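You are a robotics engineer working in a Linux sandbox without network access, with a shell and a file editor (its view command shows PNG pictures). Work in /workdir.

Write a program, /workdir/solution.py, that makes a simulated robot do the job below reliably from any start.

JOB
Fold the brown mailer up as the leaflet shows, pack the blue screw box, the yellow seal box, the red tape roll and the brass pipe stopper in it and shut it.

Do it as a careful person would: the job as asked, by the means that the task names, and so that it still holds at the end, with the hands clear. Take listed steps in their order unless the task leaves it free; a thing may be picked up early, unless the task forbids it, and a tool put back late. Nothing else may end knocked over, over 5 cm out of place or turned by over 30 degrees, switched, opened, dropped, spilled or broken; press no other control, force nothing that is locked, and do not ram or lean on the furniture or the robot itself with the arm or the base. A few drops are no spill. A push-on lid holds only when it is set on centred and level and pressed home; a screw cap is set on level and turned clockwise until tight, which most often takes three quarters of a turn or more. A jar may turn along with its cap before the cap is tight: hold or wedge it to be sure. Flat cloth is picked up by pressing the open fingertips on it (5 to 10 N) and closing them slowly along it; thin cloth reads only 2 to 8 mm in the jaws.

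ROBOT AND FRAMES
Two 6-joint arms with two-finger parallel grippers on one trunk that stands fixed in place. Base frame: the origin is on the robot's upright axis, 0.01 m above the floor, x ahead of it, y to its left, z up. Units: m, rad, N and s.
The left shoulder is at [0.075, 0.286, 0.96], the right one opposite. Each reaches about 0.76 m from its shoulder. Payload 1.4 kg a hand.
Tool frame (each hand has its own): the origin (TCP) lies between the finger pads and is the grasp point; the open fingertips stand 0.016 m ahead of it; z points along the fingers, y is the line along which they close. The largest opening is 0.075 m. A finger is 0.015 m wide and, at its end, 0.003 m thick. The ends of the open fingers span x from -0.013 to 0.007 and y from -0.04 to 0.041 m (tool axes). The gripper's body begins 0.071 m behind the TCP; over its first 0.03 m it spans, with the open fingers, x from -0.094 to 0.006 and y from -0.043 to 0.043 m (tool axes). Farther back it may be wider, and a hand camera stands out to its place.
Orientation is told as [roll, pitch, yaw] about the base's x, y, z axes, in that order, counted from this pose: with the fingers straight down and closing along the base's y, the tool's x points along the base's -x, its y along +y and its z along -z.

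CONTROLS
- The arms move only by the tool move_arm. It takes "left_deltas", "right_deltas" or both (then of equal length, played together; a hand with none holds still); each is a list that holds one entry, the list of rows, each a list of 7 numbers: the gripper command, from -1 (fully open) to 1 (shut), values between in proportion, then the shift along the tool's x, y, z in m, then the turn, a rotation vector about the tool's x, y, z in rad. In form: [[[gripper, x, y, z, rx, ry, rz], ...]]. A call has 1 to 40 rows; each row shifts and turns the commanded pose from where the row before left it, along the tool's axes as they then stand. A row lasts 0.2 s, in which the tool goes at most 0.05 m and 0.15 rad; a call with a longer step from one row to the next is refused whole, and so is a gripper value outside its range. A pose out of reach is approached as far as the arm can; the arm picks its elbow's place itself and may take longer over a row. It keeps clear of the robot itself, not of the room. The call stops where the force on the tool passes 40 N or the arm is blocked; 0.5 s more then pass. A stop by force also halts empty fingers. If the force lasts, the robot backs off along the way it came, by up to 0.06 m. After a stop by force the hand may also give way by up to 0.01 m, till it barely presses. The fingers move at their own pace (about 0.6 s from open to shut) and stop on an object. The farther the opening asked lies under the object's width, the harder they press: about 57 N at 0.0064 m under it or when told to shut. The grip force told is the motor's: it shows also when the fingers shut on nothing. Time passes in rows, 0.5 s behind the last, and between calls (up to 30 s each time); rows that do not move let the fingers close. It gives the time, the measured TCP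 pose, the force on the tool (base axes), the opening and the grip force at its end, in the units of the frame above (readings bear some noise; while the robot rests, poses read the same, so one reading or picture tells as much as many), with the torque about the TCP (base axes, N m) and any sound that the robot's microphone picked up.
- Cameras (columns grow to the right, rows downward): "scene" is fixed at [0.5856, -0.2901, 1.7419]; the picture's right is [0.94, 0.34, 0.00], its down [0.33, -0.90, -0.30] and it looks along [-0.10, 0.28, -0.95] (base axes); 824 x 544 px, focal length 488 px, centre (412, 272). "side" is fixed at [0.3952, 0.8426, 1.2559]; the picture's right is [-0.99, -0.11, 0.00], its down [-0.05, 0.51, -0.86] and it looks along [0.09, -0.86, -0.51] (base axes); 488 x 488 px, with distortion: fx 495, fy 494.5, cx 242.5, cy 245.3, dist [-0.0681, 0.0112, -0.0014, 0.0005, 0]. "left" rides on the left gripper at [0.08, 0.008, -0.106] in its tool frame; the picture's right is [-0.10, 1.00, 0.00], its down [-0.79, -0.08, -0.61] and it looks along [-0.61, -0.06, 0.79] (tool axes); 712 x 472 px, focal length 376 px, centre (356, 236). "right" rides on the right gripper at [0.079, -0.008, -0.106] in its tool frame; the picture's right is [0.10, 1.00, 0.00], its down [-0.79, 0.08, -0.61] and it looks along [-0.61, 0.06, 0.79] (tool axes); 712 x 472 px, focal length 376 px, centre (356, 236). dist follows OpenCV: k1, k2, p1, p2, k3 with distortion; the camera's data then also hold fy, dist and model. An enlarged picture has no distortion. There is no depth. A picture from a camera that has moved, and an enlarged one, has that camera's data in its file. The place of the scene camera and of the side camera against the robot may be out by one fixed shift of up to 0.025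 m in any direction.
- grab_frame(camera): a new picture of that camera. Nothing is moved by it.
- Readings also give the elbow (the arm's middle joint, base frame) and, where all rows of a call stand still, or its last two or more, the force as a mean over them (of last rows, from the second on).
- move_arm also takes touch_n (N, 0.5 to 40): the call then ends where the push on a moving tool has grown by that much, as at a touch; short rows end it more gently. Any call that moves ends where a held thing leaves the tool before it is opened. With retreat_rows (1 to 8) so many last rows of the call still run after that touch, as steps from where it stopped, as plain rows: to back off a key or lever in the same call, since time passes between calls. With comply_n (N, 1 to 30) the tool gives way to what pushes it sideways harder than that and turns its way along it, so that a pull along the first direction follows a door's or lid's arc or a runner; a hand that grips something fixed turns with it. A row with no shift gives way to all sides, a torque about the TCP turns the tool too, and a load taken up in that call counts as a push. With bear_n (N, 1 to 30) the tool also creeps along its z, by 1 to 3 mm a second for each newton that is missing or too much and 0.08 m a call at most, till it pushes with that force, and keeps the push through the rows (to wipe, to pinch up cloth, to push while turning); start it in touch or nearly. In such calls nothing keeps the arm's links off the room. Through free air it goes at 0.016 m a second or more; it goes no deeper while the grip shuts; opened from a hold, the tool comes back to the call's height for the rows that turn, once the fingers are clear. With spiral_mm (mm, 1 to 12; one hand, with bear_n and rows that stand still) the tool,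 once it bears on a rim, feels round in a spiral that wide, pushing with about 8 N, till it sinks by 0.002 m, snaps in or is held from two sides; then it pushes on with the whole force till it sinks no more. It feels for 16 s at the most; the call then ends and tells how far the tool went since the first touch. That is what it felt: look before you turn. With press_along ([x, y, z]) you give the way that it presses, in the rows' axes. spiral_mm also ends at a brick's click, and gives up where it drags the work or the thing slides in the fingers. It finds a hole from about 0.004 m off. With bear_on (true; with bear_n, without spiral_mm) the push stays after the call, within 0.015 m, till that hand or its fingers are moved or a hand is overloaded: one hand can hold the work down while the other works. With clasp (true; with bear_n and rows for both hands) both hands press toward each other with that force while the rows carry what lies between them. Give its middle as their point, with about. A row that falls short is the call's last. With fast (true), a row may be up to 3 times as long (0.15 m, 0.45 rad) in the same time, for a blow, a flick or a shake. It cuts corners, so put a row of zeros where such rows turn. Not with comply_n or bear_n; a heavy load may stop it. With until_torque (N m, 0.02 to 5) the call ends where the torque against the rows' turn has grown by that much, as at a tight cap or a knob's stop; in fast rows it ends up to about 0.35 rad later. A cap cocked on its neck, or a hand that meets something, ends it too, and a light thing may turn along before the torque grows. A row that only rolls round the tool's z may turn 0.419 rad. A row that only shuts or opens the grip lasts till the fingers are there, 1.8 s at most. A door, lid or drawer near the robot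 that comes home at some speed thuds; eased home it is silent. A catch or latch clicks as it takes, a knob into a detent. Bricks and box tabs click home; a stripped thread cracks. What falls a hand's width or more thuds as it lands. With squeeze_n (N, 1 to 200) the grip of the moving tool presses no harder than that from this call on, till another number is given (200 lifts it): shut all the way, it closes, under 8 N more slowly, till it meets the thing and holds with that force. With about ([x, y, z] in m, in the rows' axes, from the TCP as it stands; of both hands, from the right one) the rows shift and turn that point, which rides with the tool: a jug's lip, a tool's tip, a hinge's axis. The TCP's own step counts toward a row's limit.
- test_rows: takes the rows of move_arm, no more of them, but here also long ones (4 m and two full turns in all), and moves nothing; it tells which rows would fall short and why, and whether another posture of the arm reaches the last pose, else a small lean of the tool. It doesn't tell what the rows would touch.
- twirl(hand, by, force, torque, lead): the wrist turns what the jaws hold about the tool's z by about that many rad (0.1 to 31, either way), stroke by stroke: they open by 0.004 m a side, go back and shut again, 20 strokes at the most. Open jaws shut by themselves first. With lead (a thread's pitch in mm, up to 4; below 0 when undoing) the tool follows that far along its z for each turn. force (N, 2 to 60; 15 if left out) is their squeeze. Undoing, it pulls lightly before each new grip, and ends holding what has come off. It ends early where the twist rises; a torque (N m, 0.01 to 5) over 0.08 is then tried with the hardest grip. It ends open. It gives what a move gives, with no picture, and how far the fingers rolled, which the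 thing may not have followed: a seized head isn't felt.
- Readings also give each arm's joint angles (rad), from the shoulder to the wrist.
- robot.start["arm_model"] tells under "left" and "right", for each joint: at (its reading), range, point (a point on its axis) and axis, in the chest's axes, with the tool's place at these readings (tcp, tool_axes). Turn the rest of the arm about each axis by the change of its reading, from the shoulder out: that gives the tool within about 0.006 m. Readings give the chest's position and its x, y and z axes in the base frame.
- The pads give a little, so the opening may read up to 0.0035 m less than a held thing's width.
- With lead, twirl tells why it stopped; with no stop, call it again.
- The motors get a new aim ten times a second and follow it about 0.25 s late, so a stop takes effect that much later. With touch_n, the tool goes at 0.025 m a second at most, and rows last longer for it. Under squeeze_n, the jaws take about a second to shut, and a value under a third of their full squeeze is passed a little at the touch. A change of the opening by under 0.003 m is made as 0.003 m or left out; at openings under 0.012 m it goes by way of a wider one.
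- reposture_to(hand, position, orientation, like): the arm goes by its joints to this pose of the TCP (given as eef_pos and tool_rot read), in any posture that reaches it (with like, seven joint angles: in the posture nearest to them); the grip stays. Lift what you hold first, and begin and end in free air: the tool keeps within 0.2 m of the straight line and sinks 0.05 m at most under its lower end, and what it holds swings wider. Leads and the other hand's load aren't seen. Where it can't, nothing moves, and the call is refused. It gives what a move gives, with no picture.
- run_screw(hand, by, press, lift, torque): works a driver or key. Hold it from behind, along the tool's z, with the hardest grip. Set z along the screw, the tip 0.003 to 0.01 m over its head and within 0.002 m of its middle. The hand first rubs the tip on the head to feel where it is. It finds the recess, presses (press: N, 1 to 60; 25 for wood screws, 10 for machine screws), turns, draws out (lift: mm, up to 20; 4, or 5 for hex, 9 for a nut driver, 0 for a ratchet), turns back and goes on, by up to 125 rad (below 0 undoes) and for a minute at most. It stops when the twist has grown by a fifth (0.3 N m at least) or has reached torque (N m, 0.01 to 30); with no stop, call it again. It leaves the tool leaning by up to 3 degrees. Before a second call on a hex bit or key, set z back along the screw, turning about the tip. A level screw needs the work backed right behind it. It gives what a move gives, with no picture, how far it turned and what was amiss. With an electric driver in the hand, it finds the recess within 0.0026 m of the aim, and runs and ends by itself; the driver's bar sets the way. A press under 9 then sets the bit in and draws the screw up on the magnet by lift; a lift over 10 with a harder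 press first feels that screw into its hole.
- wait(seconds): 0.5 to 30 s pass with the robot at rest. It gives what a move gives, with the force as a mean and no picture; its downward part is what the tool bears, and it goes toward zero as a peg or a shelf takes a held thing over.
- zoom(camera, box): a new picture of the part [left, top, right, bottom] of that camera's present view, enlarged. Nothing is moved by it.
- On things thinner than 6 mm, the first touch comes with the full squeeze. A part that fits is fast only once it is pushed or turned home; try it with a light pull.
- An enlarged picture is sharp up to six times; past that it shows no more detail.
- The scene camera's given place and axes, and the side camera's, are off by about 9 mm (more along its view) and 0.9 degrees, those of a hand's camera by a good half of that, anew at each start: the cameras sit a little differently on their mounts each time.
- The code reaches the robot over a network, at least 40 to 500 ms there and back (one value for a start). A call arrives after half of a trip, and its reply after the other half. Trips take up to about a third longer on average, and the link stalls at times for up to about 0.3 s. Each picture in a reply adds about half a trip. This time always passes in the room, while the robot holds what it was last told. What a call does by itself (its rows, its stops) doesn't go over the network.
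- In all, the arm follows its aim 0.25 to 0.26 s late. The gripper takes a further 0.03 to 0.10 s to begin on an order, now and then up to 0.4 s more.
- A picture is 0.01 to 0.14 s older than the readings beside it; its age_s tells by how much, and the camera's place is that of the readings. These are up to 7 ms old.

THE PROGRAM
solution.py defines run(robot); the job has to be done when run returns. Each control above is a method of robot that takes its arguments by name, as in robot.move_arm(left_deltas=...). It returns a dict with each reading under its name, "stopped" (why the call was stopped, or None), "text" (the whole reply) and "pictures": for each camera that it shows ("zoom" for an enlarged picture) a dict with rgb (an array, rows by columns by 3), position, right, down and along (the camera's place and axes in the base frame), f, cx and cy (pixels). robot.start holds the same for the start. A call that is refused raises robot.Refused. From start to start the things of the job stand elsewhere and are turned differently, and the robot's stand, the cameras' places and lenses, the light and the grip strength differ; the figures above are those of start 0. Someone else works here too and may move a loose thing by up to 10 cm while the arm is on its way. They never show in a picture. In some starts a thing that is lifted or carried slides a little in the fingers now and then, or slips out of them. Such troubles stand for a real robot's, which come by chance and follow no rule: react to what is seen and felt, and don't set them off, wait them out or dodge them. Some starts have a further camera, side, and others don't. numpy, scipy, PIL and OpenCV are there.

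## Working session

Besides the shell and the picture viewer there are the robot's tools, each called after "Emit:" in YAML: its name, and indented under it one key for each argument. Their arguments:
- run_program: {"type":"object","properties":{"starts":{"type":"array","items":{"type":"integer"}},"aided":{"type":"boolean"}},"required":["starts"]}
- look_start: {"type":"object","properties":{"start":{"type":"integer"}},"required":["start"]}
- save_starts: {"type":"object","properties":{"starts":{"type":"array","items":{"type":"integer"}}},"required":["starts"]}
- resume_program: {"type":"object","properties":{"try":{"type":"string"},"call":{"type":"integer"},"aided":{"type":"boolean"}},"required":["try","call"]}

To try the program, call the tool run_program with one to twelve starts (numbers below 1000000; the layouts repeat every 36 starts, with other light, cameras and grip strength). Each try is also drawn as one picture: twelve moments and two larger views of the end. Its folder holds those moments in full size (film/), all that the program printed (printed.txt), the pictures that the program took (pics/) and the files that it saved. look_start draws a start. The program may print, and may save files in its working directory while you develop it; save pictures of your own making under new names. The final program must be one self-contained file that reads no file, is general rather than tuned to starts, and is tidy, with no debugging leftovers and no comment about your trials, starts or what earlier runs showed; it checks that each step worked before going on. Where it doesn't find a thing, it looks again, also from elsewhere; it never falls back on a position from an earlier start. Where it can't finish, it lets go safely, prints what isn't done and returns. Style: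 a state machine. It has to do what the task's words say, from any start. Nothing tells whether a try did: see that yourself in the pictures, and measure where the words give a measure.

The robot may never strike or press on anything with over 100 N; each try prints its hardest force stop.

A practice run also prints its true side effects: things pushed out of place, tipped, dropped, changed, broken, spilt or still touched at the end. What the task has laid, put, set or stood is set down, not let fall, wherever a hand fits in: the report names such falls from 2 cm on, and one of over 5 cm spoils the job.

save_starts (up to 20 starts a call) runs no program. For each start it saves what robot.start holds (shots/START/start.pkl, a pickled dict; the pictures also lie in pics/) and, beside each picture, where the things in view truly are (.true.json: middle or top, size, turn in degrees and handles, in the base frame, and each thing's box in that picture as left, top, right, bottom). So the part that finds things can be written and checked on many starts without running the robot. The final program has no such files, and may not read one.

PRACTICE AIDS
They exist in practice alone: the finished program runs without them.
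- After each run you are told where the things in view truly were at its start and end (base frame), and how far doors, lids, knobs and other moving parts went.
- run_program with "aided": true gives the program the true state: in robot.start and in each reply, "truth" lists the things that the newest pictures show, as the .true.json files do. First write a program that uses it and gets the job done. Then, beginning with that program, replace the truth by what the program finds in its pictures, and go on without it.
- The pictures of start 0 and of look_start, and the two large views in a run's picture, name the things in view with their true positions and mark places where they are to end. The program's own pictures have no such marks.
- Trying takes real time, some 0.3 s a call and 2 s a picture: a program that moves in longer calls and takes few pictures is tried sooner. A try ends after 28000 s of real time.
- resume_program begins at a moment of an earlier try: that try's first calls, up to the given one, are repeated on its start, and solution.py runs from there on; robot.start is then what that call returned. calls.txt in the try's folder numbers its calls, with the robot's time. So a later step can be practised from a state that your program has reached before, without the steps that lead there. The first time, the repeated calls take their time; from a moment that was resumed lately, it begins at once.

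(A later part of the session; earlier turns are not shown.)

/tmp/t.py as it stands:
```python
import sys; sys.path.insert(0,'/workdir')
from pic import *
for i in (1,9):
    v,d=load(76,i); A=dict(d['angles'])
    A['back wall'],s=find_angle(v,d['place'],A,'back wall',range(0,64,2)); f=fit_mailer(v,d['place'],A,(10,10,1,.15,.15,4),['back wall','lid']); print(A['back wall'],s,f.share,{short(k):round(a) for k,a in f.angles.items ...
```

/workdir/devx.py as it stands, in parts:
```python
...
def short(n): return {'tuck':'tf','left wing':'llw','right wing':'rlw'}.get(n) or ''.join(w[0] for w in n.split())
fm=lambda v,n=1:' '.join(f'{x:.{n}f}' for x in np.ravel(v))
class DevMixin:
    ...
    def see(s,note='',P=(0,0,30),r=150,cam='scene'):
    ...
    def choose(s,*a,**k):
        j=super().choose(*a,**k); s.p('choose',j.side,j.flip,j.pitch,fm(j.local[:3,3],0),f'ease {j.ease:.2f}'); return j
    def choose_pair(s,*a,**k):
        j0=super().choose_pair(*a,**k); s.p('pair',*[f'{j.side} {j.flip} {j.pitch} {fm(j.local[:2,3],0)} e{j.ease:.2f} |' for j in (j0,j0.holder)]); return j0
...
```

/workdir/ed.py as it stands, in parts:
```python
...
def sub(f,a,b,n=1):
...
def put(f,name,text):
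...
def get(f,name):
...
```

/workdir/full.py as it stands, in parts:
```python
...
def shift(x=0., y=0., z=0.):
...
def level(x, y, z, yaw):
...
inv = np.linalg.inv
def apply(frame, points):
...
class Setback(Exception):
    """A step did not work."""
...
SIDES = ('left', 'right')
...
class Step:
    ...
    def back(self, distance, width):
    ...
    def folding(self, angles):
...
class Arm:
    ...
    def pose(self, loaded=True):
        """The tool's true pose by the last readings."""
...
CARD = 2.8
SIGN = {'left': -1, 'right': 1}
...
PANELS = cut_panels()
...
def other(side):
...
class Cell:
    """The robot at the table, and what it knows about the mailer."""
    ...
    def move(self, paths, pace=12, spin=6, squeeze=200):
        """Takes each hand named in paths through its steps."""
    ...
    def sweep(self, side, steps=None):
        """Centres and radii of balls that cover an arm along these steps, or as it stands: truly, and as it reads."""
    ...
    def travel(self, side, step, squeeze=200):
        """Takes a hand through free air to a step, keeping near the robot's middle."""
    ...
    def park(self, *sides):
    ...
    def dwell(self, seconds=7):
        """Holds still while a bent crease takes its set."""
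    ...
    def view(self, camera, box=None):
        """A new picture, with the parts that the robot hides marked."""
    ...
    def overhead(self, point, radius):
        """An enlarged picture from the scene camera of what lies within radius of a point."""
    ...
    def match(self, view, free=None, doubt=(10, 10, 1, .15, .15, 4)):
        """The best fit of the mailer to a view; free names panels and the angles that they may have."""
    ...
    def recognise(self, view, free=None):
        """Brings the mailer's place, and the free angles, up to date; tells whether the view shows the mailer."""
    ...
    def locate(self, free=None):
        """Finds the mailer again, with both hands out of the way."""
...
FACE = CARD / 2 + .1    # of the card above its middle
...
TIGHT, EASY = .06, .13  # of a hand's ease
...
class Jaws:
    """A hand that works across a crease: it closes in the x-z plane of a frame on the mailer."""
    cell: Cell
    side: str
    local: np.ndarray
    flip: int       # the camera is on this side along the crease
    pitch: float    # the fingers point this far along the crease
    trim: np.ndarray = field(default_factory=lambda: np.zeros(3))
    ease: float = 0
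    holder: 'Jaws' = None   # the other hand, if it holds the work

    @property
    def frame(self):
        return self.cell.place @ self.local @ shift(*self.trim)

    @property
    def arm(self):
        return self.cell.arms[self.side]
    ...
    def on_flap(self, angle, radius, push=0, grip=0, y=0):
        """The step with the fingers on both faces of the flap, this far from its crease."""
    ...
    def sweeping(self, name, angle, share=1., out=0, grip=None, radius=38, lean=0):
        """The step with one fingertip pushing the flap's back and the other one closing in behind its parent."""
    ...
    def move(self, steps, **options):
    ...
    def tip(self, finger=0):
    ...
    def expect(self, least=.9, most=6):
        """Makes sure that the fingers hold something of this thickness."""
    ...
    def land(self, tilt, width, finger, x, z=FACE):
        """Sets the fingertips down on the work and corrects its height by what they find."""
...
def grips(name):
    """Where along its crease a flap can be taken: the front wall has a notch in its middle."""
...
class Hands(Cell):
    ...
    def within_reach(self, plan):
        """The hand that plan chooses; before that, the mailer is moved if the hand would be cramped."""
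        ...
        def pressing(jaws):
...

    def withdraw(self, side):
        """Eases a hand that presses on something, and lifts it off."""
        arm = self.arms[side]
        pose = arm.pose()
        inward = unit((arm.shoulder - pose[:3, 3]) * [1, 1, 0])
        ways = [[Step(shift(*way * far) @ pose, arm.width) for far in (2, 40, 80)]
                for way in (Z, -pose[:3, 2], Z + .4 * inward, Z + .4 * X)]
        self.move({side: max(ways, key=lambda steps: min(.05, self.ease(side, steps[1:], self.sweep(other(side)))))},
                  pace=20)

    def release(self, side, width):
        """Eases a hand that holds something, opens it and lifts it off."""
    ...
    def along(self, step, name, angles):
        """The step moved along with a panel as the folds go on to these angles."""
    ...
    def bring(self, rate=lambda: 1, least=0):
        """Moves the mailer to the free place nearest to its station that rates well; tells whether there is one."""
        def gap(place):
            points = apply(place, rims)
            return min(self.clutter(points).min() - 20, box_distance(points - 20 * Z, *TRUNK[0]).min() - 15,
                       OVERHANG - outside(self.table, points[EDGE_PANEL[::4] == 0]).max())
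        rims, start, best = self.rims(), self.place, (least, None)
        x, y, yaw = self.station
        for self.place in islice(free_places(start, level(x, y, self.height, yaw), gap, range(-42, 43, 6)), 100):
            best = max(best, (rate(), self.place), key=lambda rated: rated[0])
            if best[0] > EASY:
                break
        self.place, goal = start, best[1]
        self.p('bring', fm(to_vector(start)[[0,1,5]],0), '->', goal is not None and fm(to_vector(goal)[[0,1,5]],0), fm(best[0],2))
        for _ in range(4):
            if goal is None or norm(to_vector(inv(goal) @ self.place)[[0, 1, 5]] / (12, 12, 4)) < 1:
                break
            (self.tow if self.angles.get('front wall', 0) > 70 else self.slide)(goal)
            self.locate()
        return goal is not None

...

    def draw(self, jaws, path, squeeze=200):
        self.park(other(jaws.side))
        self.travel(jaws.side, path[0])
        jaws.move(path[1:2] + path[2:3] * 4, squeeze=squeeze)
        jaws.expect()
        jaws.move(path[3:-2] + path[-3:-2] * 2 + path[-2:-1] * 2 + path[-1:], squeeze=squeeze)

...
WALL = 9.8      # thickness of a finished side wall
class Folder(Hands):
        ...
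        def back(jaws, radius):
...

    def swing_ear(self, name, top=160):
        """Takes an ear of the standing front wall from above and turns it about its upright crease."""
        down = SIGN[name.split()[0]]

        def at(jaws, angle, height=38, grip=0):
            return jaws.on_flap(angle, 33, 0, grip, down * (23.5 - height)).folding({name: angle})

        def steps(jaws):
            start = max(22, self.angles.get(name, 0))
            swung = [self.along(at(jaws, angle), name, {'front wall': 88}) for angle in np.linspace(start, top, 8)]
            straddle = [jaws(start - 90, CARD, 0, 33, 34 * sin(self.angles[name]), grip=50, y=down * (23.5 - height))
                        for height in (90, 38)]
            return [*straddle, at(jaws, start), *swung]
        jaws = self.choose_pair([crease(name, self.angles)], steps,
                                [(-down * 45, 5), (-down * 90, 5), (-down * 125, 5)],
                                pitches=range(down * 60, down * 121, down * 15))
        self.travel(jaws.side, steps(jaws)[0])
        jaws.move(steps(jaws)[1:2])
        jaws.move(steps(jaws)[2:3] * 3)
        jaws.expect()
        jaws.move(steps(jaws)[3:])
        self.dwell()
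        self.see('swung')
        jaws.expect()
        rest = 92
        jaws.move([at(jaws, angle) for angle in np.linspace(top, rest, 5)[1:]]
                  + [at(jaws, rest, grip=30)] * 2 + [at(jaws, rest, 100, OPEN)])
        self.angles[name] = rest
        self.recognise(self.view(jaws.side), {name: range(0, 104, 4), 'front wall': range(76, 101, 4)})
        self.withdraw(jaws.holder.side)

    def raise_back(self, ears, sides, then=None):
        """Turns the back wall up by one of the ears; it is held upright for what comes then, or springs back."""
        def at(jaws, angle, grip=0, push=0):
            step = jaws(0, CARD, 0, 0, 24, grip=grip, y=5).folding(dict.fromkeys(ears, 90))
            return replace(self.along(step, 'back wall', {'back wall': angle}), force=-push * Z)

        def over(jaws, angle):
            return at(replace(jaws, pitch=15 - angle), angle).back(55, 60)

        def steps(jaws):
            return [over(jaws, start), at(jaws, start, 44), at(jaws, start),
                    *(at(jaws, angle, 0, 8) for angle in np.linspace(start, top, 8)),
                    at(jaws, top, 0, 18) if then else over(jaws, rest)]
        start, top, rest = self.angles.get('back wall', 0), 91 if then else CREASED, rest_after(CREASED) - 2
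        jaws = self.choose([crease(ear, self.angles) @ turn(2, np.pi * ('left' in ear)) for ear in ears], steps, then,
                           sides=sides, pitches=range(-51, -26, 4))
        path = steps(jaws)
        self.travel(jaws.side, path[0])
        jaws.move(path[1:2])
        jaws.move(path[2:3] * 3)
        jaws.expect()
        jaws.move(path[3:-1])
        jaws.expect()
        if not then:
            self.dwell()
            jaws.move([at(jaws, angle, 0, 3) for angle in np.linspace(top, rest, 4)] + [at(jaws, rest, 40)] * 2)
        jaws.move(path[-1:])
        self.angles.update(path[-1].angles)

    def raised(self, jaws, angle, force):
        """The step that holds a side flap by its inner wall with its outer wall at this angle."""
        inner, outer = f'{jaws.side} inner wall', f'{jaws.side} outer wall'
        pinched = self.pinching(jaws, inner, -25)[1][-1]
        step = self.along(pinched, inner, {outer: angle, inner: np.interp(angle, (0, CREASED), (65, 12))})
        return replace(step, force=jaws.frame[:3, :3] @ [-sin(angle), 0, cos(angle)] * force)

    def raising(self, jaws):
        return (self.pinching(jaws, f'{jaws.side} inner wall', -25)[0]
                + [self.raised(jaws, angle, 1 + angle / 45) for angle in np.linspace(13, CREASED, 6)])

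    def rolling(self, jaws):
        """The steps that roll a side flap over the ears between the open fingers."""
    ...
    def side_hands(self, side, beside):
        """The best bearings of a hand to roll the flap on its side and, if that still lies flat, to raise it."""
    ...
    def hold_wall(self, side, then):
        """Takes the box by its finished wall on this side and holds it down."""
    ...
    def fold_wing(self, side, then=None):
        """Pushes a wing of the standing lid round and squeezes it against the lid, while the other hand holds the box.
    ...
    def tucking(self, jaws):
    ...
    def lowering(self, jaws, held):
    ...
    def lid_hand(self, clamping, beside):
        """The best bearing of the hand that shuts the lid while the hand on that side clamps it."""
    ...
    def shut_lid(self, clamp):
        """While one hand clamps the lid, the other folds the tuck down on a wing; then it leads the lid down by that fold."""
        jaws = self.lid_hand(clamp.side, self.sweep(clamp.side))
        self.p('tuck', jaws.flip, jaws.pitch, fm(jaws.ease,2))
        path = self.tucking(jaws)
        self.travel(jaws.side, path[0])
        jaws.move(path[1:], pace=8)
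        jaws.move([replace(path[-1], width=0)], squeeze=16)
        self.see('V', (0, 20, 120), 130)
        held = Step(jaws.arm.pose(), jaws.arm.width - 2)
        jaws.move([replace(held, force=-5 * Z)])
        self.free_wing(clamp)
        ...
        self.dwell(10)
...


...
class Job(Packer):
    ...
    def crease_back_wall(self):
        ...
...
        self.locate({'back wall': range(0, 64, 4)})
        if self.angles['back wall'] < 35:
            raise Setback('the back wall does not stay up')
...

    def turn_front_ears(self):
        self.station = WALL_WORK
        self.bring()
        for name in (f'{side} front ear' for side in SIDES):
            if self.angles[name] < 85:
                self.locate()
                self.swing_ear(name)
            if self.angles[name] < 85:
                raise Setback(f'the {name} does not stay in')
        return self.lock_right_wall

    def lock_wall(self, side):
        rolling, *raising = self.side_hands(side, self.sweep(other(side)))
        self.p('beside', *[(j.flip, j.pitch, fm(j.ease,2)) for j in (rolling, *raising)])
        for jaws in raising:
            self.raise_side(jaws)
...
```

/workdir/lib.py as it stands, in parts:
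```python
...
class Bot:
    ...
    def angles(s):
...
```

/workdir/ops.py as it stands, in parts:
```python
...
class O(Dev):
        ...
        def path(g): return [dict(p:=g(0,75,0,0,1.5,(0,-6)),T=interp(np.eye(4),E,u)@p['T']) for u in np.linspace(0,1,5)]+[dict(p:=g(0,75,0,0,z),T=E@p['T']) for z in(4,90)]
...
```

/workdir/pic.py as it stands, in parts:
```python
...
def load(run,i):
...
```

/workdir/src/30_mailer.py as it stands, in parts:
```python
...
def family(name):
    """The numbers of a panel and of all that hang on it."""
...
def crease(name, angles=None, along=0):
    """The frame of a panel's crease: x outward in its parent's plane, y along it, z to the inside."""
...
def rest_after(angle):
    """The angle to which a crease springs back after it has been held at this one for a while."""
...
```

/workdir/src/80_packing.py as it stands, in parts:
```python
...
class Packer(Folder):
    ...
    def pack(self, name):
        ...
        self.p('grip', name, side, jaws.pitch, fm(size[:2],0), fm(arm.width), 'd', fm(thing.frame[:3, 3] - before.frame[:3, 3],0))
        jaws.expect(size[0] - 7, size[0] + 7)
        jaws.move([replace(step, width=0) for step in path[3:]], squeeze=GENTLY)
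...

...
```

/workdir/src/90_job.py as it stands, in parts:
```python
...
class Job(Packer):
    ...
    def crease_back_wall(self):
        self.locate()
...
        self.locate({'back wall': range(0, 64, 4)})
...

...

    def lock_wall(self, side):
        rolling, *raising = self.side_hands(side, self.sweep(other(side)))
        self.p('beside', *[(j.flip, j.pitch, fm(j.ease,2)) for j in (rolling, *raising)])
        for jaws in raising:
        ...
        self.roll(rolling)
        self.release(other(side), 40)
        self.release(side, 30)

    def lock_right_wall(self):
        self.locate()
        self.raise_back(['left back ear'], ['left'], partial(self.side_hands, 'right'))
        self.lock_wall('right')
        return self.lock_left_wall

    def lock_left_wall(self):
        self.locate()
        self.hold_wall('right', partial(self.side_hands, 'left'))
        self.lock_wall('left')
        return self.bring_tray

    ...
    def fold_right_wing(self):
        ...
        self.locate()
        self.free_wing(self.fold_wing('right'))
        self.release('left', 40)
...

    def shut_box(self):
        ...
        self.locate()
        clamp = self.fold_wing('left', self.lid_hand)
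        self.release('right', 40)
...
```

```bash
cd /workdir && sed -i 's/(1,9)/(2,4,6,7)/' /tmp/t.py && python3 /tmp/t.py; cat stt.py; python3 stt.py 76 212 213 214 215 263 264 265 2>&1 | head -20; sed -n 208,218p runs/076*/calls.txt | cut -c1-100
```

```text
36 86.67441 0.8551617873651772 {'liw': 17, 'riw': 24, 'lbe': 90, 'rbe': 90, 'fw': 85, 'lfe': -12, 'rfe': -14, 'bw': 33, 'l': -1}
34 55.016808 0.8986784140969163 {'liw': 18, 'riw': 24, 'lbe': 90, 'rbe': 90, 'fw': 87, 'lfe': -14, 'rfe': -14, 'bw': 33, 'l': -1}
32 85.10063 0.8473282442748091 {'liw': 17, 'riw': 24, 'lbe': 90, 'rbe': 90, 'fw': 85, 'lfe': 95, 'rfe': -14, 'bw': 33, 'l': -1}
34 50.91931 0.6774193548387096 {'liw': 18, 'riw': 24, 'lbe': 90, 'rbe': 90, 'fw': 86, 'lfe': 94, 'rfe': -14, 'bw': 33, 'l': -1}
"""python3 stt.py RUN call... : tips, force of both hands in the mailer frame"""
import sys,glob,pickle
from devx import *
st=pickle.load(open(glob.glob(f'runs/{int(sys.argv[1]):03d}_*')[0]+'/st.pkl','rb'))
for n in map(int,sys.argv[2:]):
    d=pickle.loads(st[n]); P=inv(d['place'])
    print(n,*[f"{h[0]}: tip {fm(apply(P@a.pose(),a.tip))} z {fm((P@a.pose())[:3,2],2)} y {fm((P@a.pose())[:3,1],2)} w{a.width:.1f} F {fm(P[:3,:3]@a.force,0)} |" for h,a in d['arms'].items()])
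212 l: tip -91.8 83.9 28.1 z -0.01 -0.46 -0.89 y -1.00 0.00 0.00 w2.1 F -1 -1 1 | r: tip 289.7 -444.2 204.7 z 0.11 -0.05 -0.99 y 0.99 0.04 0.11 w75.0 F 0 1 0 |
213 l: tip -92.4 35.4 33.1 z 0.01 0.76 -0.64 y -1.00 0.01 -0.01 w2.1 F -1 1 7 | r: tip 289.3 -444.9 204.5 z 0.11 -0.06 -0.99 y 0.99 0.04 0.11 w75.0 F -0 -0 0 |
214 l: tip -91.0 34.5 32.9 z 0.01 0.76 -0.65 y -1.00 0.01 -0.01 w2.1 F 1 0 7 | r: tip 288.9 -444.3 204.5 z 0.11 -0.06 -0.99 y 0.99 0.04 0.10 w75.0 F -1 0 -0 |
215 l: tip -92.2 58.0 40.1 z -0.00 0.30 -0.95 y -1.00 -0.00 0.00 w40.0 F 0 -1 -1 | r: tip 288.9 -444.1 204.5 z 0.11 -0.05 -0.99 y 0.99 0.04 0.10 w75.0 F -1 1 -0 |
263 l: tip -91.5 45.9 39.3 z 0.00 0.35 -0.94 y -1.00 0.00 -0.00 w2.0 F -0 -2 -0 | r: tip 466.6 -326.5 204.5 z 0.12 -0.01 -0.99 y 0.89 0.43 0.11 w75.0 F -0 1 -1 |
264 l: tip -90.4 29.2 30.2 z 0.02 0.79 -0.62 y -1.00 0.01 -0.01 w2.1 F 0 1 14 | r: tip 466.8 -327.1 204.4 z 0.12 -0.01 -0.99 y 0.90 0.43 0.11 w75.0 F 0 0 -0 |
265 l: tip -91.3 29.7 30.7 z 0.02 0.79 -0.61 y -1.00 0.01 -0.02 w2.1 F -0 7 20 | r: tip 466.5 -326.4 204.7 z 0.12 -0.01 -0.99 y 0.89 0.43 0.11 w75.0 F -0 1 1 |
208 617.4 s zoom
209 617.6 s zoom
210 622.3 s move_arm
211 624.5 s move_arm
212 625.9 s move_arm
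213 629.9 s move_arm
214 637.5 s wait
215 640.0 s move_arm
216 641.6 s move_arm
217 645.7 s move_arm
218 645.8 s zoom
```

```bash
cd /workdir && python3 - <<'E'
from ed import *
sub('70',"start, top, rest = self.angles.get('back wall', 0), 91 if then else CREASED, rest_after(CREASED) - 2","start, top, rest = self.angles.get('back wall', 0), 91 if then else 87, 46")
sub('70','''        if not then:
            self.dwell()
            jaws.move([at(jaws, angle, 0, 3) for angle in np.linspace(top, rest, 4)] + [at(jaws, rest, 40)] * 2)
        jaws.move(path[-1:])
        self.angles.update(path[-1].angles)
''','''        self.angles.update(path[-1].angles)
        if not then:
            self.dwell(3)
            jaws.move([at(jaws, angle, 0, 3) for angle in np.linspace(top, rest, 4)] + [at(jaws, rest, 40)] * 2 + path[-1:])
            return
        for _ in range(3):
            jaws.move(path[-1:])
            self.recognise(self.overhead(apply(self.place, (0, 50, 80)), 220), {'back wall': range(60, 105, 2)})
            if abs(self.angles['back wall'] - 90.5) < 2:
                return
            path[-1] = self.along(path[-1].folding({}), 'back wall', {'back wall': 91})
        raise Setback('the back wall does not come upright')
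''')
sub('90',"self.locate({'back wall': range(0, 64, 4)})\n        if self.angles['back wall'] < 35:","self.locate({'back wall': range(0, 60, 2)})\n        if self.angles['back wall'] < 30:")
sub('90',"""        self.locate()
        self.raise_back(['left""","""        self.locate({'back wall': range(0, 60, 2)})
        self.raise_back(['left""")
E
./rs 75 208 crease_back_wall 1
```

```text
(no output)
```

Emit:
resume_program:
  try: "075_start20"
  call: 208
  aided: true

```text
start 20: the program ran to its end; ended at 737 s after 25 calls; force stops 0; side effects: none; picture: runs/077_start20/film.png
truly, at the start (base frame, m): brown mailer middle [0.323, 0.13, 0.76], turned -52.0 degrees; blue screw box middle [0.643, -0.18, 0.771], turned -55.0 degrees; brown mailer inside top [0.327, 0.133, 0.762], turned -52.0 degrees; yellow seal box middle [0.66, -0.098, 0.771], turned -55.0 degrees; red tape roll middle [0.554, -0.158, 0.771], turned -59.0 degrees; brass pipe stopper middle [0.585, -0.226, 0.773], turned -59.0 degrees; brown mailer front wall middle [0.254, 0.075, 0.76], turned to 0.0 degrees (shut 90.0, open 0.0); brown mailer right front ear middle [0.326, -0.014, 0.76], turned to -0.0 degrees (shut 90.0, open 0.0); brown mailer left front ear middle [0.183, 0.166, 0.76], turned to -0.0 degrees (shut 90.0, open 0.0); brown mailer right outer wall middle [0.401, 0.031, 0.76], turned to -0.0 degrees (shut 90.0, open 0.0); brown mailer right wall top middle [0.424, 0.003, 0.76], turned to 0.0 degrees (shut 90.0, open 0.0); brown mailer left outer wall middle [0.245, 0.229, 0.76], turned to -0.0 degrees (shut 90.0, open 0.0); brown mailer back wall middle [0.393, 0.185, 0.76], turned to -0.0 degrees (shut 90.0, open 0.0); brown mailer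 right inner wall middle [0.445, -0.025, 0.76], turned to 0.0 degrees (shut 90.0, open 0.0); brown mailer right back ear middle [0.463, 0.094, 0.76], turned to 0.0 degrees (shut 90.0, open 0.0); brown mailer left wall top middle [0.223, 0.257, 0.76], turned to 0.0 degrees (shut 90.0, open 0.0)
truly, at the end (base frame, m): brown mailer middle [0.381, 0.094, 0.797], turned -36.0 degrees; blue screw box middle [0.643, -0.18, 0.771], turned -55.0 degrees; brown mailer inside top [0.383, 0.097, 0.796], turned -36.0 degrees; yellow seal box middle [0.66, -0.098, 0.771], turned -55.0 degrees; red tape roll middle [0.554, -0.158, 0.771], turned -59.0 degrees; brass pipe stopper middle [0.585, -0.226, 0.773], turned -59.0 degrees; brown mailer left inner wall middle [0.228, 0.215, 0.805], turned to 18.2 degrees (shut 90.0, open 0.0); brown mailer left wall top middle [0.251, 0.19, 0.798], turned to -0.5 degrees (shut 90.0, open 0.0); brown mailer left front ear middle [0.271, 0.138, 0.861], turned to -10.1 degrees (shut 90.0, open 0.0); brown mailer left outer wall middle [0.28, 0.169, 0.797], turned to 0.8 degrees (shut 90.0, open 0.0); brown mailer left back ear middle [0.353, 0.208, 0.786], turned to 89.6 degrees (shut 90.0, open 0.0); brown mailer left lid wing middle [0.392, 0.289, 0.761], turned to 0.3 degrees (shut 90.0, open 0.0); brown mailer front wall middle [0.366, 0.074, 0.859], turned to 85.3 degrees (shut 90.0, open 0.0); brown mailer lid middle [0.478, 0.226, 0.76], turned to 0.3 degrees (shut 90.0, open 0.0); brown mailer back wall middle [0.426, 0.156, 0.761], turned to 39.4 degrees (shut 90.0, open 0.0)
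truly, parts that move: brown mailer front wall turns from 90 (shut) to 0 (open) degrees: 0 at the start, 0 to 86.4 on the way, 85.3 at the end; brown mailer right front ear turns from 90 (shut) to 0 (open) degrees: -0 at the start, -10.1 to -0 on the way, -10.1 at the end; brown mailer left front ear turns from 90 (shut) to 0 (open) degrees: -0 at the start, -10.1 to -0 on the way, -10.1 at the end; brown mailer right outer wall turns from 90 (shut) to 0 (open) degrees: -0 at the start, -0 to 0.5 on the way, 0.2 at the end; brown mailer right wall top turns from 90 (shut) to 0 (open) degrees: 0 at the start, 0 to 0.2 on the way, 0.2 at the end; brown mailer left outer wall turns from 90 (shut) to 0 (open) degrees: -0 at the start, -0 to 0.8 on the way, 0.8 at the end; brown mailer back wall turns from 90 (shut) to 0 (open) degrees: -0 at the start, -0 to 86.8 on the way, 39.4 at the end; brown mailer right inner wall turns from 90 (shut) to 0 (open) degrees: 0 at the start, 0 to 23.3 on the way, 23.3 at the end
Setback in crease_back_wall: the mailer is not to be seen
```

```bash
cd /workdir && ./lg 130
```

```text
#### 077_start20
== 208 crease_back_wall
V0 c209 0.91/598 d -0 2 -1 -0 | lbe96 lfe-10 liw18
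bring 385 70 -60 -> 365 70 -38 0.18
tow 1 right 0 0.46
V1 c216 0.93/654 d -1 3 0 -1 | lbe96 lfe-10 liw18
choose left -1 -47 -90 80 0 ease 0.19
V2 c224 0.45/302 d -0 2 -0 1 bw=-1/24 | bw39 fw85 lfe-10 liw18
V3 c227 0.28/117 d -2 6 -0 1 bw=11/18 | bw39 fw85 lfe-10 liw18 rfe-10
V4 c232 0.41/158 d 18 70 -0 1 bw=49/2 | bw39 fw85 lfe-10 rbe100 rfe-10
!! 232 the mailer is not to be seen
   at crease_back_wall locate
S5 c233 failed bw39 fw85 lfe-10 liw18 @-2 26 37 y3 t40
```

```bash
cd /workdir && ls runs/077*/film | head -14 | tr '\n' ' '; python3 stt.py 77 219 220 221 222 223 | cut -c1-90; sed -n 217,225p runs/077*/calls.txt | tr '\n' ' '
```

```text
00_617s.png 01_617s.png 02_658s.png 03_658s.png 04_658s.png 05_658s.png 06_703s.png 07_703s.png 08_703s.png 09_703s.png 10_737s.png 11_737s.png 219 l: tip -91.0 86.0 28.9 z -0.00 -0.73 -0.68 y -1.00 0.01 -0.00 w2.1 F -0 -1 -0 | r: tip
220 l: tip -90.9 28.8 31.6 z 0.00 0.63 -0.78 y -1.00 0.00 -0.00 w2.1 F 0 -2 11 | r: tip 12
221 l: tip -91.5 28.5 31.2 z 0.00 0.63 -0.78 y -1.00 0.00 0.00 w2.1 F -1 -2 10 | r: tip 12
222 l: tip -90.9 43.7 93.8 z 0.00 0.25 -0.97 y -1.00 0.00 -0.00 w60.1 F -1 -0 -0 | r: tip 
223 l: tip -377.8 141.4 207.3 z -0.09 0.20 -0.98 y 0.05 -0.98 -0.20 w75.0 F -0 1 1 | r: ti
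217 669.6 s move_arm 218 672.4 s move_arm 219 673.8 s move_arm 220 677.8 s move_arm 221 681.3 s wait 222 688.0 s move_arm 223 692.2 s move_arm 224 692.3 s zoom 225 703.0 s move_arm 
```

View /workdir/runs/077_start20/film.png

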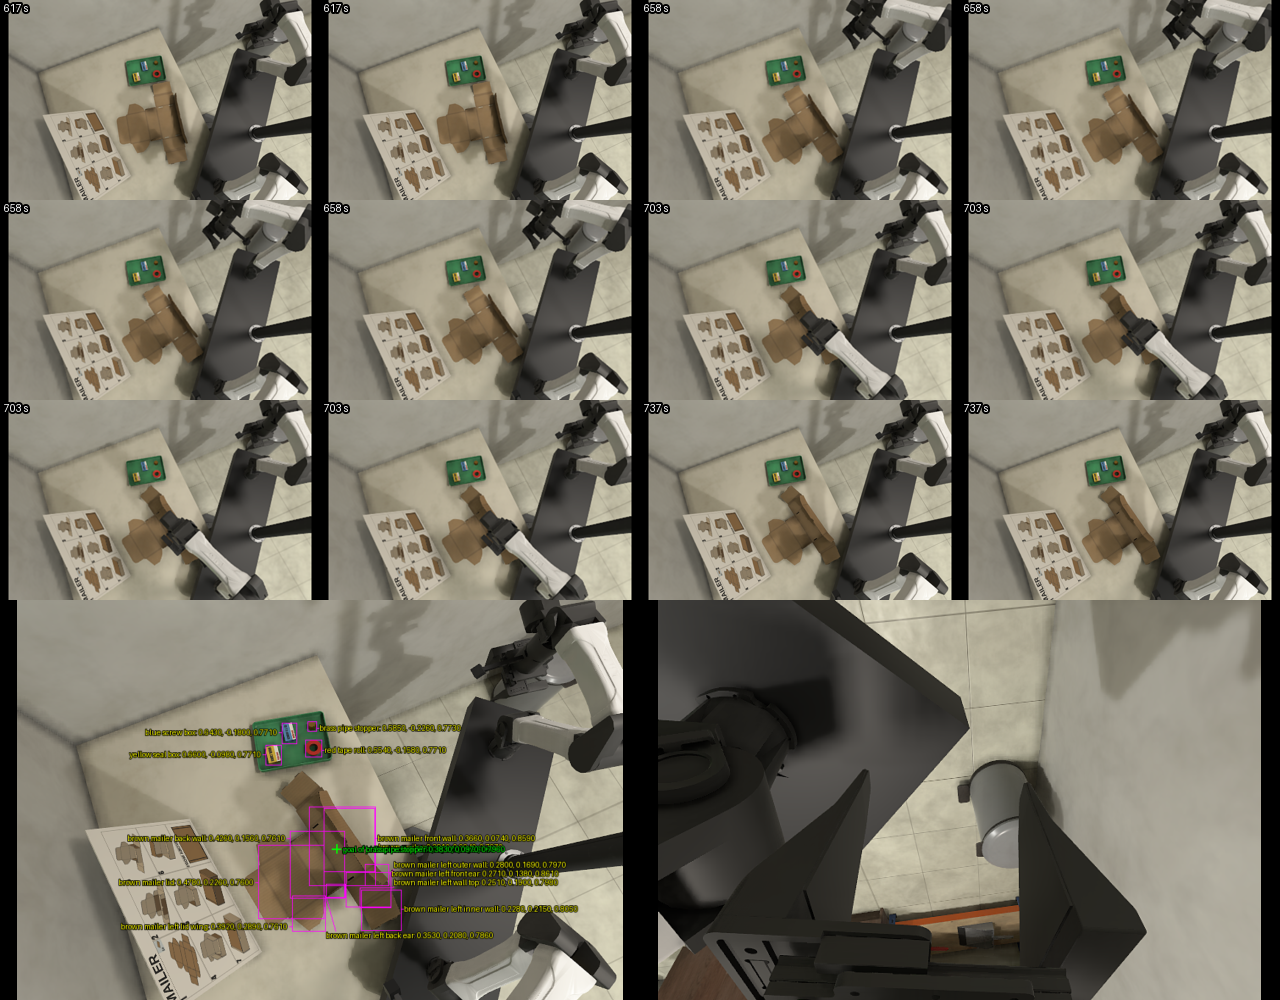

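```bash
cd /workdir && python3 - <<'E'
from ed import *
put('60','choose','''    def choose(self, frames, steps, partner=None, **choices):
        """The best hand for these steps; partner gives, for a hand and its steps, the other one's bearings beside it."""
        def plan():
            options = self.options(frames, steps, **choices)
            options = [jaws for rank, jaws in enumerate(options)
                       if sum(better.side == jaws.side for better in options[:rank]) < 3]
            for jaws in options:
                if partner and jaws.ease >= 0:
                    jaws.partners = partner(jaws.side, steps(jaws))
                    jaws.ease = min(hand.ease for hand in [jaws, *jaws.partners])
                if jaws.ease > EASY:
                    return jaws
            return max(options, key=lambda jaws: jaws.ease)
        jaws = self.within_reach(plan)
        self.park(other(jaws.side))
        return jaws
''')
put('60','choose_pair','''    def pressing(self, jaws):
        return [jaws(0, 60, 0, 0, 85), jaws(0, 60, 0, 0, FACE, (0, -22))]

    def presser(self, side, steps):
        """The best bearing of a hand to press the blank to the table while the one on this side makes its steps."""
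        far = -np.sign(apply(inv(self.place), steps[-1].pose[:3, 3])[0])
        spots = [level(far * x, 5, 0, yaw) for x, yaw in product((45, 90, 125), range(0, 180, 45))]
        return self.options(spots, self.pressing, [other(side)], range(-40, 41, 20), beside=self.sweep(side, steps))[:1]

    def press(self, jaws):
        self.travel(jaws.side, self.pressing(jaws)[0])
        jaws.land(0, 60, 0, 0)
        jaws.move(self.pressing(jaws)[1:])
''')
sub('60',"    holder: 'Jaws' = None   # the other hand, if it holds the work","    partners: list = ()     # the other hand's bearings for what it does meanwhile")
sub('70','''        jaws = self.choose_pair([crease(name, self.angles)], steps,
                                [(-down * 45, 5), (-down * 90, 5), (-down * 125, 5)],
                                pitches=range(down * 60, down * 121, down * 15))
''','''        jaws = self.choose([crease(name, self.angles)], steps, self.presser, pitches=range(down * 60, down * 121, down * 15))
        self.press(*jaws.partners)
''')
sub('70',"self.withdraw(jaws.holder.side)","self.withdraw(other(jaws.side))")
put('70','raise_back','''    def by_ear(self, jaws, angle, grip=0, push=0):
        """The step with the fingers on an ear of the back wall while that stands at this angle."""
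        step = jaws(0, CARD, 0, 0, 24, grip=grip, y=5)
        return replace(self.along(step.folding({'back wall': 0}), 'back wall', {'back wall': angle}), force=-push * Z)

    def over_ear(self, jaws, angle):
        return self.by_ear(replace(jaws, pitch=15 - angle), angle).back(55, 60)

    def raise_back(self, sides, top, after, partner):
        """Chooses a hand to turn the back wall up to top by an ear and to make some steps after that; gives all its steps."""
        def steps(jaws):
            return [self.over_ear(jaws, start), self.by_ear(jaws, start, 44), *[self.by_ear(jaws, start)] * 3,
                    *(self.by_ear(jaws, angle, 0, 8) for angle in np.linspace(start, top, 8)), *after(jaws)]
        start = self.angles.get('back wall', 0)
        jaws = self.choose([shift(*PANELS[f'{side} back ear'].pivot) for side in sides], steps, partner,
                           sides=sides, pitches=range(-51, -26, 4))
        return jaws, steps(jaws)

    def crease_back(self):
        """Bends the back wall, so that it stays part way up, while the other hand keeps the blank from tipping."""
        def after(jaws):
            return [self.by_ear(jaws, 66, 0, 3), self.by_ear(jaws, 45), *[self.by_ear(jaws, 45, 40)] * 2, self.over_ear(jaws, 45)]
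        jaws, path = self.raise_back(SIDES, 87, after, self.presser)
        self.take(jaws, path[:5])
        jaws.move(path[5:13])
        self.angles['back wall'] = 87
        self.press(*jaws.partners)
        jaws.move(path[13:])
        self.angles['back wall'] = 45
        self.park(jaws.side)
        self.withdraw(other(jaws.side))

    def hold_back(self):
        """Holds the back wall upright with the left hand; gives the right hand's bearings for its side wall."""
        jaws, path = self.raise_back(['left'], 91, lambda jaws: [self.by_ear(jaws, 91, 0, 18)], self.side_hands)
        self.take(jaws, path[:5])
        path = path[5:]
        for _ in range(3):
            jaws.move(path)
            self.angles['back wall'] = 91
            self.recognise(self.overhead(apply(self.place, (0, 50, 80)), 220), {'back wall': range(60, 105, 2)})
            if abs(self.angles['back wall'] - 90.5) < 2:
                return jaws.partners
            path = [self.along(path[-1].folding({}), 'back wall', {'back wall': 91})]
        raise Setback('the back wall does not come upright')
''')
sub('60','''    def withdraw(self, side):''','''    def take(self, jaws, steps, thickness=CARD, squeeze=200):
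        """Goes to the first of the steps, makes the others, and sees that the fingers then hold a wall."""
        self.travel(jaws.side, steps[0])
        jaws.move(steps[1:], squeeze=squeeze)
        jaws.expect(thickness)

    def withdraw(self, side):''')
put('60','expect','''    def expect(self, thickness=CARD, slack=4):
        """Makes sure that the fingers hold something of this thickness."""
        if not max(.9, thickness - slack) < self.arm.width < thickness + slack:
            raise Setback(f'the {self.side} hand does not hold what it should')
''')
put('60','draw','''    def draw(self, jaws, path, squeeze=200):
        self.park(other(jaws.side))
        self.take(jaws, path[:2] + path[2:3] * 4, squeeze=squeeze)
        jaws.move(path[3:-2] + path[-3:-2] * 2 + path[-2:-1] * 2 + path[-1:], squeeze=squeeze)
''')
put('70','side_hands','''    def side_hands(self, holder, holding):
        """The other hand's best bearings to roll the flap on its side and, if that still lies flat, to raise it."""
        side = other(holder)
        work = [(crease(f'{side} outer wall', along=SIGN[side] * 30), self.rolling, (39, 42, 45))]
        if self.angles.get(f'{side} outer wall', 0) < 25:
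            work.append((crease(f'{side} inner wall'), self.raising, (10, 20, 25, 30, 35, 40)))
        return [self.options([frame], lambda jaws: [step.folding({**step.angles, 'back wall': 90}) for step in steps(jaws)],
                             [side], SIGN[side] * np.array(pitches), beside=self.sweep(holder, holding[-1:]))[0]
                for frame, steps, pitches in work]
''')
put('70','hold_wall','''    def hold_wall(self):
        """Holds the box down by its finished right wall; gives the left hand's bearings for the other wall."""
        def steps(jaws):
            return [jaws(0, WALL, 0, CARD / 2 - WALL / 2, z, (0, -push), grip)
                    for z, push, grip in ((95, 0, 50), (35, 0, 44), *[(35, 0, 0)] * 3, (35, 15, 0))]
        jaws = self.choose([crease('right outer wall', along=10)], steps, self.side_hands, sides=['right'], pitches=(33, 39, 45))
        self.take(jaws, steps(jaws), WALL)
        return jaws.partners
''')
put('70','fold_wing','''    def fold_wing(self, side, last):
        """Pushes a wing of the standing lid round and clamps it against the lid, while the other hand holds the box.

        After the last wing that other hand has to reach the tuck.
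        """
        name, sign, first = f'{side} wing', SIGN[side], self.angles.get(f'{side} wing', 0)

        def steps(jaws):
            return [jaws.sweeping(name, first - 50, 0, 45), jaws.sweeping(name, first - 50, 0, 12),
                    *(jaws.sweeping(name, angle) for angle in np.linspace(first, 160, 17)),
                    *[jaws.sweeping(name, 170, grip=0)] * 3]

        def holding(jaws):
            return [jaws.on_flap(90, *part) for part in ((95, 0, 50), (40, 0, 44), *[(40, 0, 0)] * 3, (40, 10, 0))]

        def partner(side, path):
            holder = self.options(grips('front wall'), holding, [other(side)], range(-30, 31, 10), beside=self.sweep(side, path))
            return holder[:1] + (self.lid_hands(side, path[-1])[:1] if last else [])
        jaws = self.choose([crease(name, self.angles, -sign * 22)], lambda jaws: steps(jaws)[::3], partner, sides=[side],
                           pitches=[-sign * pitch for pitch in (42, 48, 54)], flips=[sign])
        holder = jaws.partners[0]
        self.take(holder, holding(holder))
        self.place = self.place @ shift(y=-holder.tip()[0])
        self.travel(side, steps(jaws)[0])
        jaws.move(steps(jaws)[1:], pace=8, spin=4, squeeze=25)
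        self.see('sweep', (sign * 50, 20, 90), 130)
        jaws.expect(3 * CARD)
        self.angles[name] = 172
        self.dwell()
        return jaws
''')
put('70','lid_hand','''    def lid_hands(self, side, clamping):
        """The bearings of the hand that shuts the lid while the one on this side clamps it."""
        return self.options([crease('tuck', self.angles, SIGN[side] * 25)],
                            lambda jaws: self.tucking(jaws)[::2] + self.lowering(jaws, self.tucking(jaws)[-1])[::2],
                            [other(side)], [-SIGN[side] * pitch for pitch in (28, 36, 44)], beside=self.sweep(side, [clamping]))
''')
sub('70',"jaws = self.lid_hand(clamp.side, self.sweep(clamp.side))","jaws = clamp.partners[1]")
s=open('src/80_packing.py').read().replace("size[0] - 7, size[0] + 7","size[0], 7"); open('src/80_packing.py','w').write(s)
s=open('src/90_job.py').read()
s=s.replace("self.raise_back([f'{side} back ear' for side in SIDES], SIDES)","self.crease_back()")
s=s.replace("""    def lock_wall(self, side):
        rolling, *raising = self.side_hands(side, self.sweep(other(side)))
""","""    def lock_wall(self, rolling, *raising):
""").replace("""        self.release(other(side), 40)
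        self.release(side, 30)""","""        self.release(other(rolling.side), 40)
        self.release(rolling.side, 30)""")
s=s.replace("""        self.raise_back(['left back ear'], ['left'], partial(self.side_hands, 'right'))
        self.lock_wall('right')""","        self.lock_wall(*self.hold_back())").replace("""        self.hold_wall('right', partial(self.side_hands, 'left'))
        self.lock_wall('left')""","        self.lock_wall(*self.hold_wall())")
s=s.replace("self.fold_wing('right')","self.fold_wing('right', False)").replace("'left', self.lid_hand)","'left', True)")
open('src/90_job.py','w').write(s)
s=open('devx.py').read()
s=s.replace("""fm(j.local[:3,3],0),f'ease {j.ease:.2f}'); return j""","""fm(j.local[:3,3],0),f'ease {j.ease:.2f}',*[f'| {k.flip} {k.pitch} {fm(k.local[:2,3],0)}' for k in j.partners]); return j""")
open('devx.py','w').write(s)
E
sed -i "/self.p('beside'/d" src/90_job.py; ./rs 75 208 crease_back_wall 1; OMP_NUM_THREADS=1 timeout 300 python3 dry.py 2>&1 | grep -v "^ \|^Tr" | cut -c1-100
```

```text
== 208 crease_back_wall
bring 383 68 -60 -> 365 70 -38 0.18
tow 1 right 0 0.46
choose left -1 -47 -90 80 0 ease 0.18 | -1 20 125 5
== 224 turn_front_ears
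bring 365 70 -38 -> 425 100 -84 1.00
tow 1 left 0 0.38
choose left 1 -90 -90 -58 23 ease 0.18 | -1 40 125 5
choose right -1 90 90 -58 23 ease 0.16 | 1 -40 -125 5
== 252 lock_right_wall
choose left -1 -39 -90 80 0 ease 0.24 | -1 45 93 30 | -1 30 165 0
== 274 lock_left_wall
choose right -1 39 93 10 0 ease 0.22 | 1 -45 -93 30 | 1 -25 -165 0
== 295 bring_tray
== 297 pack_goods
KeyError: 'blue screw box'
```

Emit:
resume_program:
  try: "075_start20"
  call: 208
  aided: true

```text
start 20: the program ran to its end; ended at 948 s after 110 calls; force stops 0; side effects: order box left back ear is still touched; order box right side is still touched; order box right inner is still touched; order box lid is still touched; order box right roll is still touched; picture: runs/078_start20/film.png
truly, at the start (base frame, m): brown mailer middle [0.323, 0.13, 0.76], turned -52.0 degrees; blue screw box middle [0.643, -0.18, 0.771], turned -55.0 degrees; brown mailer inside top [0.327, 0.133, 0.762], turned -52.0 degrees; yellow seal box middle [0.66, -0.098, 0.771], turned -55.0 degrees; red tape roll middle [0.554, -0.158, 0.771], turned -59.0 degrees; brass pipe stopper middle [0.585, -0.226, 0.773], turned -59.0 degrees; brown mailer front wall middle [0.254, 0.075, 0.76], turned to 0.0 degrees (shut 90.0, open 0.0); brown mailer right front ear middle [0.326, -0.014, 0.76], turned to -0.0 degrees (shut 90.0, open 0.0); brown mailer left front ear middle [0.183, 0.166, 0.76], turned to -0.0 degrees (shut 90.0, open 0.0); brown mailer right outer wall middle [0.401, 0.031, 0.76], turned to -0.0 degrees (shut 90.0, open 0.0); brown mailer right wall top middle [0.424, 0.003, 0.76], turned to 0.0 degrees (shut 90.0, open 0.0); brown mailer left outer wall middle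 [0.245, 0.229, 0.76], turned to -0.0 degrees (shut 90.0, open 0.0); brown mailer back wall middle [0.393, 0.185, 0.76], turned to -0.0 degrees (shut 90.0, open 0.0); brown mailer right inner wall middle [0.445, -0.025, 0.76], turned to 0.0 degrees (shut 90.0, open 0.0); brown mailer right back ear middle [0.463, 0.094, 0.76], turned to 0.0 degrees (shut 90.0, open 0.0); brown mailer left wall top middle [0.223, 0.257, 0.76], turned to 0.0 degrees (shut 90.0, open 0.0)
truly, at the end (base frame, m): brown mailer middle [0.429, 0.112, 0.76], turned -80.0 degrees; blue screw box middle [0.643, -0.18, 0.771], turned -55.0 degrees; brown mailer inside top [0.433, 0.112, 0.762], turned -80.0 degrees; yellow seal box middle [0.66, -0.098, 0.771], turned -55.0 degrees; red tape roll middle [0.554, -0.158, 0.771], turned -59.0 degrees; brass pipe stopper middle [0.585, -0.226, 0.773], turned -59.0 degrees; brown mailer right back ear middle [0.475, 0.028, 0.791], turned to 89.5 degrees (shut 90.0, open 0.0); brown mailer left back ear middle [0.443, 0.206, 0.791], turned to 87.7 degrees (shut 90.0, open 0.0); brown mailer right outer wall middle [0.445, 0.02, 0.793], turned to 89.9 degrees (shut 90.0, open 0.0); brown mailer right inner wall middle [0.444, 0.027, 0.796], turned to 109.0 degrees (shut 90.0, open 0.0); brown mailer right wall top middle [0.445, 0.023, 0.827], turned to 69.5 degrees (shut 90.0, open 0.0); brown mailer left front ear middle [0.378, 0.192, 0.795], turned to 94.2 degrees (shut 90.0, open 0.0); brown mailer left outer wall middle [0.406, 0.236, 0.761], turned to 0.5 degrees (shut 90.0, open 0.0); brown mailer right front ear middle [0.41, 0.017, 0.795], turned to 89.8 degrees (shut 90.0, open 0.0); brown mailer left wall top middle [0.4, 0.271, 0.761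], turned to 0.3 degrees (shut 90.0, open 0.0); brown mailer left lid wing middle [0.467, 0.226, 0.88], turned to 0.3 degrees (shut 90.0, open 0.0)
truly, parts that move: brown mailer front wall turns from 90 (shut) to 0 (open) degrees: 0 at the start, 0 to 87.3 on the way, 75.9 at the end; brown mailer right front ear turns from 90 (shut) to 0 (open) degrees: -0 at the start, -10.1 to 159.5 on the way, 89.8 at the end; brown mailer left front ear turns from 90 (shut) to 0 (open) degrees: -0 at the start, -10.1 to 159.2 on the way, 94.2 at the end; brown mailer right outer wall turns from 90 (shut) to 0 (open) degrees: -0 at the start, -0 to 90.6 on the way, 89.9 at the end; brown mailer right wall top turns from 90 (shut) to 0 (open) degrees: 0 at the start, -2.9 to 69.5 on the way, 69.5 at the end; brown mailer left outer wall turns from 90 (shut) to 0 (open) degrees: -0 at the start, -0 to 0.6 on the way, 0.5 at the end; brown mailer back wall turns from 90 (shut) to 0 (open) degrees: -0 at the start, -0 to 91.6 on the way, 91.6 at the end; brown mailer right inner wall turns from 90 (shut) to 0 (open) degrees: 0 at the start, 0 to 125.5 on the way, 109 at the end
Setback in lock_right_wall: the tabs did not click home
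```

```bash
cd /workdir && ./lg 130
```

```text
#### 078_start20
== 208 crease_back_wall
V0 c209 0.91/598 d -0 2 -1 -0 | lbe96 lfe-10 liw18
bring 385 70 -60 -> 365 70 -38 0.18
tow 1 right 0 0.46
V1 c216 0.94/657 d -0 3 0 -1 | lbe96 lfe-10 liw18
choose left -1 -47 -90 80 0 ease 0.19 | -1 20 125 5
V2 c228 0.90/604 d 0 4 1 2 bw=44/30 | bw45 lfe-10 liw18
== 228 turn_front_ears
bring 369 75 -37 -> 425 100 -84 1.00
tow 1 left 0 0.41
V3 c234 0.85/564 d 2 -3 1 0 | fw86 lfe-10 liw18
V4 c235 0.85/563 d -0 0 -0 0 | fw86 lfe-10 liw18
choose left 1 -90 -90 -58 23 ease 0.18 | -1 40 125 5
S5 c246 swung fw87 lfe159 rbe100 rfe-10 riw23 @-10 7 -0 y2 t0
V6 c248 0.81/345 d 0 1 -2 0 lfe=94/33 fw=76/86 | fw86 lfe94 rbe100 rfe-10 riw23
V7 c253 0.85/572 d 0 -1 2 -0 | fw86 lfe94 liw18
choose right -1 90 90 -62 23 ease 0.16 | 1 -40 -125 5
S8 c263 swung fw87 lfe94 liw18 rbe100 rfe160 @-10 6 -0 y2 t0
V9 c265 0.65/340 d 0 -2 -2 -0 rfe=96/14 fw=77/36 | fw76 lfe94 liw18 rbe100 rfe95
== 266 lock_right_wall
V10 c269 0.90/604 d -0 0 2 -0 bw=37/27 | fw76 lfe94 liw18
choose left -1 -47 -90 80 0 ease 0.11 | -1 42 93 30 | -1 30 165 0
V11 c273 0.86/322 d -1 1 -1 1 bw=90/0 | fw76 lbe88 lfe94 liw18 rbe100
S12 c280 raised lfe94 rfe94 riw11 row80 rwt-3 @-10 8 1 y3 t0
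S13 c286 roll lbe88 lfe94 rbe100 rfe94 riw53 rlw-3 row88 rwt11 @-11 8 0 y3 t0
S14 c289 roll lbe88 lfe94 rbe100 riw126 rlw-3 rwt12 @-11 8 0 y3 t0
S15 c292 roll lbe88 lfe94 rbe92 riw125 rlw-3 rwt41 @-12 8 0 y3 t0
S16 c295 pump lbe88 lfe94 riw124 rlw-2 rwt46 @-12 9 0 y3 t0
S17 c298 pump lbe88 lfe94 riw124 rlw-2 rwt47 @-12 9 0 y3 t0
S18 c301 pump lbe88 lfe94 riw124 rlw-2 rwt47 @-12 9 0 y3 t0
S19 c304 land [ -7.8 -49.8  74.5] lbe88 lfe94 riw122 rwt54 @-12 9 0 y3 t0
S20 c307 press [ -9.1 -51.   68.6] lbe88 lfe94 riw121 rwt57 @-12 9 0 y3 t0
S21 c310 press [ -9.6 -51.1  67.2] lbe88 lfe94 riw115 rwt65 @-12 9 0 y3 t0
S22 c313 press [ -9.2 -51.3  66.2] lbe88 lfe94 riw109 rwt70 @-12 9 0 y3 t0
S23 c316 press [-10.6 -53.   65.5] lbe88 lfe94 riw109 rwt70 @-12 9 0 y3 t0
!! 316 the tabs did not click home
   at lock_right_wall lock_wall roll
S24 c318 failed lbe88 lfe94 riw109 rwt70 @-12 9 0 y3 t0
```

```bash
cd /workdir && cat > /tmp/t.py <<'E'
import sys; sys.path.insert(0,'/workdir')
from pic import *
c=Cell.__new__(Cell)
for r,i in ((78,4),(78,7),(78,10),(76,9)):
  v,d=load(r,i); c.place=d['place']; c.height=c.place[2,3]
  for a in (88,):
    c.angles={**d['angles'],'front wall':a,'back wall':36}
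    f=c.match(v,{'front wall':range(68,97,4),'back wall':range(0,60,2),'left front ear':range(-20,110,6),'right front ear':range(-20,110,6)}); print(r,i,round(f.share,2),{short(k):(round(a),int(f.matched[family(k)].sum())) for k,a in f.angles.items() if 'front' in k})
E
python3 /tmp/t.py
```

```text
78 4 0.73 {'fw': (94, 99), 'lfe': (-18, 14), 'rfe': (-15, 33)}
78 7 0.89 {'fw': (85, 127), 'lfe': (102, 35), 'rfe': (-10, 23)}
78 10 0.9 {'fw': (74, 128), 'lfe': (102, 35), 'rfe': (95, 19)}
76 9 0.89 {'fw': (84, 125), 'lfe': (102, 35), 'rfe': (95, 20)}
```

```bash
cd /workdir && python3 - <<'E'
from ed import *
put('70','swing_ear','''    def swing_ear(self, side):
        """Takes an ear of the standing front wall from above, turns it about its crease and leaves the wall upright."""
        name, down, top, rest = f'{side} front ear', SIGN[side], 160, 94

        def at(jaws, angle, wall, height=38, grip=0):
            step = jaws.on_flap(angle, 33, 0, grip, down * (23.5 - height)).folding({name: angle})
            return self.along(step, name, {'front wall': wall})

        def steps(jaws):
            first = self.angles[name]
            start = max(22, first)
            return [*(jaws(start - 90, CARD, 0, 34 * cos(first), 34 * sin(first), grip=50, y=down * (23.5 - height))
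                      for height in (90, 38)),
                    *[at(jaws, start, 88)] * 3, *(at(jaws, angle, 89) for angle in np.linspace(start, top, 8))]
        jaws = self.choose([crease(name, self.angles)], steps, self.presser, pitches=range(down * 60, down * 121, down * 15))
        self.press(*jaws.partners)
        self.take(jaws, steps(jaws)[:5])
        jaws.move(steps(jaws)[5:])
        self.dwell()
        self.see('swung')
        jaws.expect()
        jaws.move([at(jaws, angle, 91) for angle in np.linspace(top, rest, 5)[1:]]
                  + [at(jaws, rest, 91, grip=30)] * 2 + [at(jaws, rest, 90, 100, OPEN)])
        self.angles.update({name: rest, 'front wall': 87})
        self.recognise(self.view(jaws.side), {name: range(-20, 104, 4)})
        self.withdraw(other(jaws.side))
''')
put('90','turn_front_ears','''    def turn_front_ears(self):
        self.station = WALL_WORK
        self.bring()
        for side in SIDES:
            name = f'{side} front ear'
            if self.angles[name] < 85 or self.angles['front wall'] < 82:
                self.locate()
                self.swing_ear(side)
            if self.angles[name] < 85:
                raise Setback(f'the {name} does not stay in')
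        self.locate({'front wall': range(68, 93, 4)})
        if self.angles['front wall'] < 82:
            raise Setback('the front wall leans out')
        return self.lock_right_wall
''')
E
./rs 78 234 turn_front_ears 1
```

```text
(no output)
```

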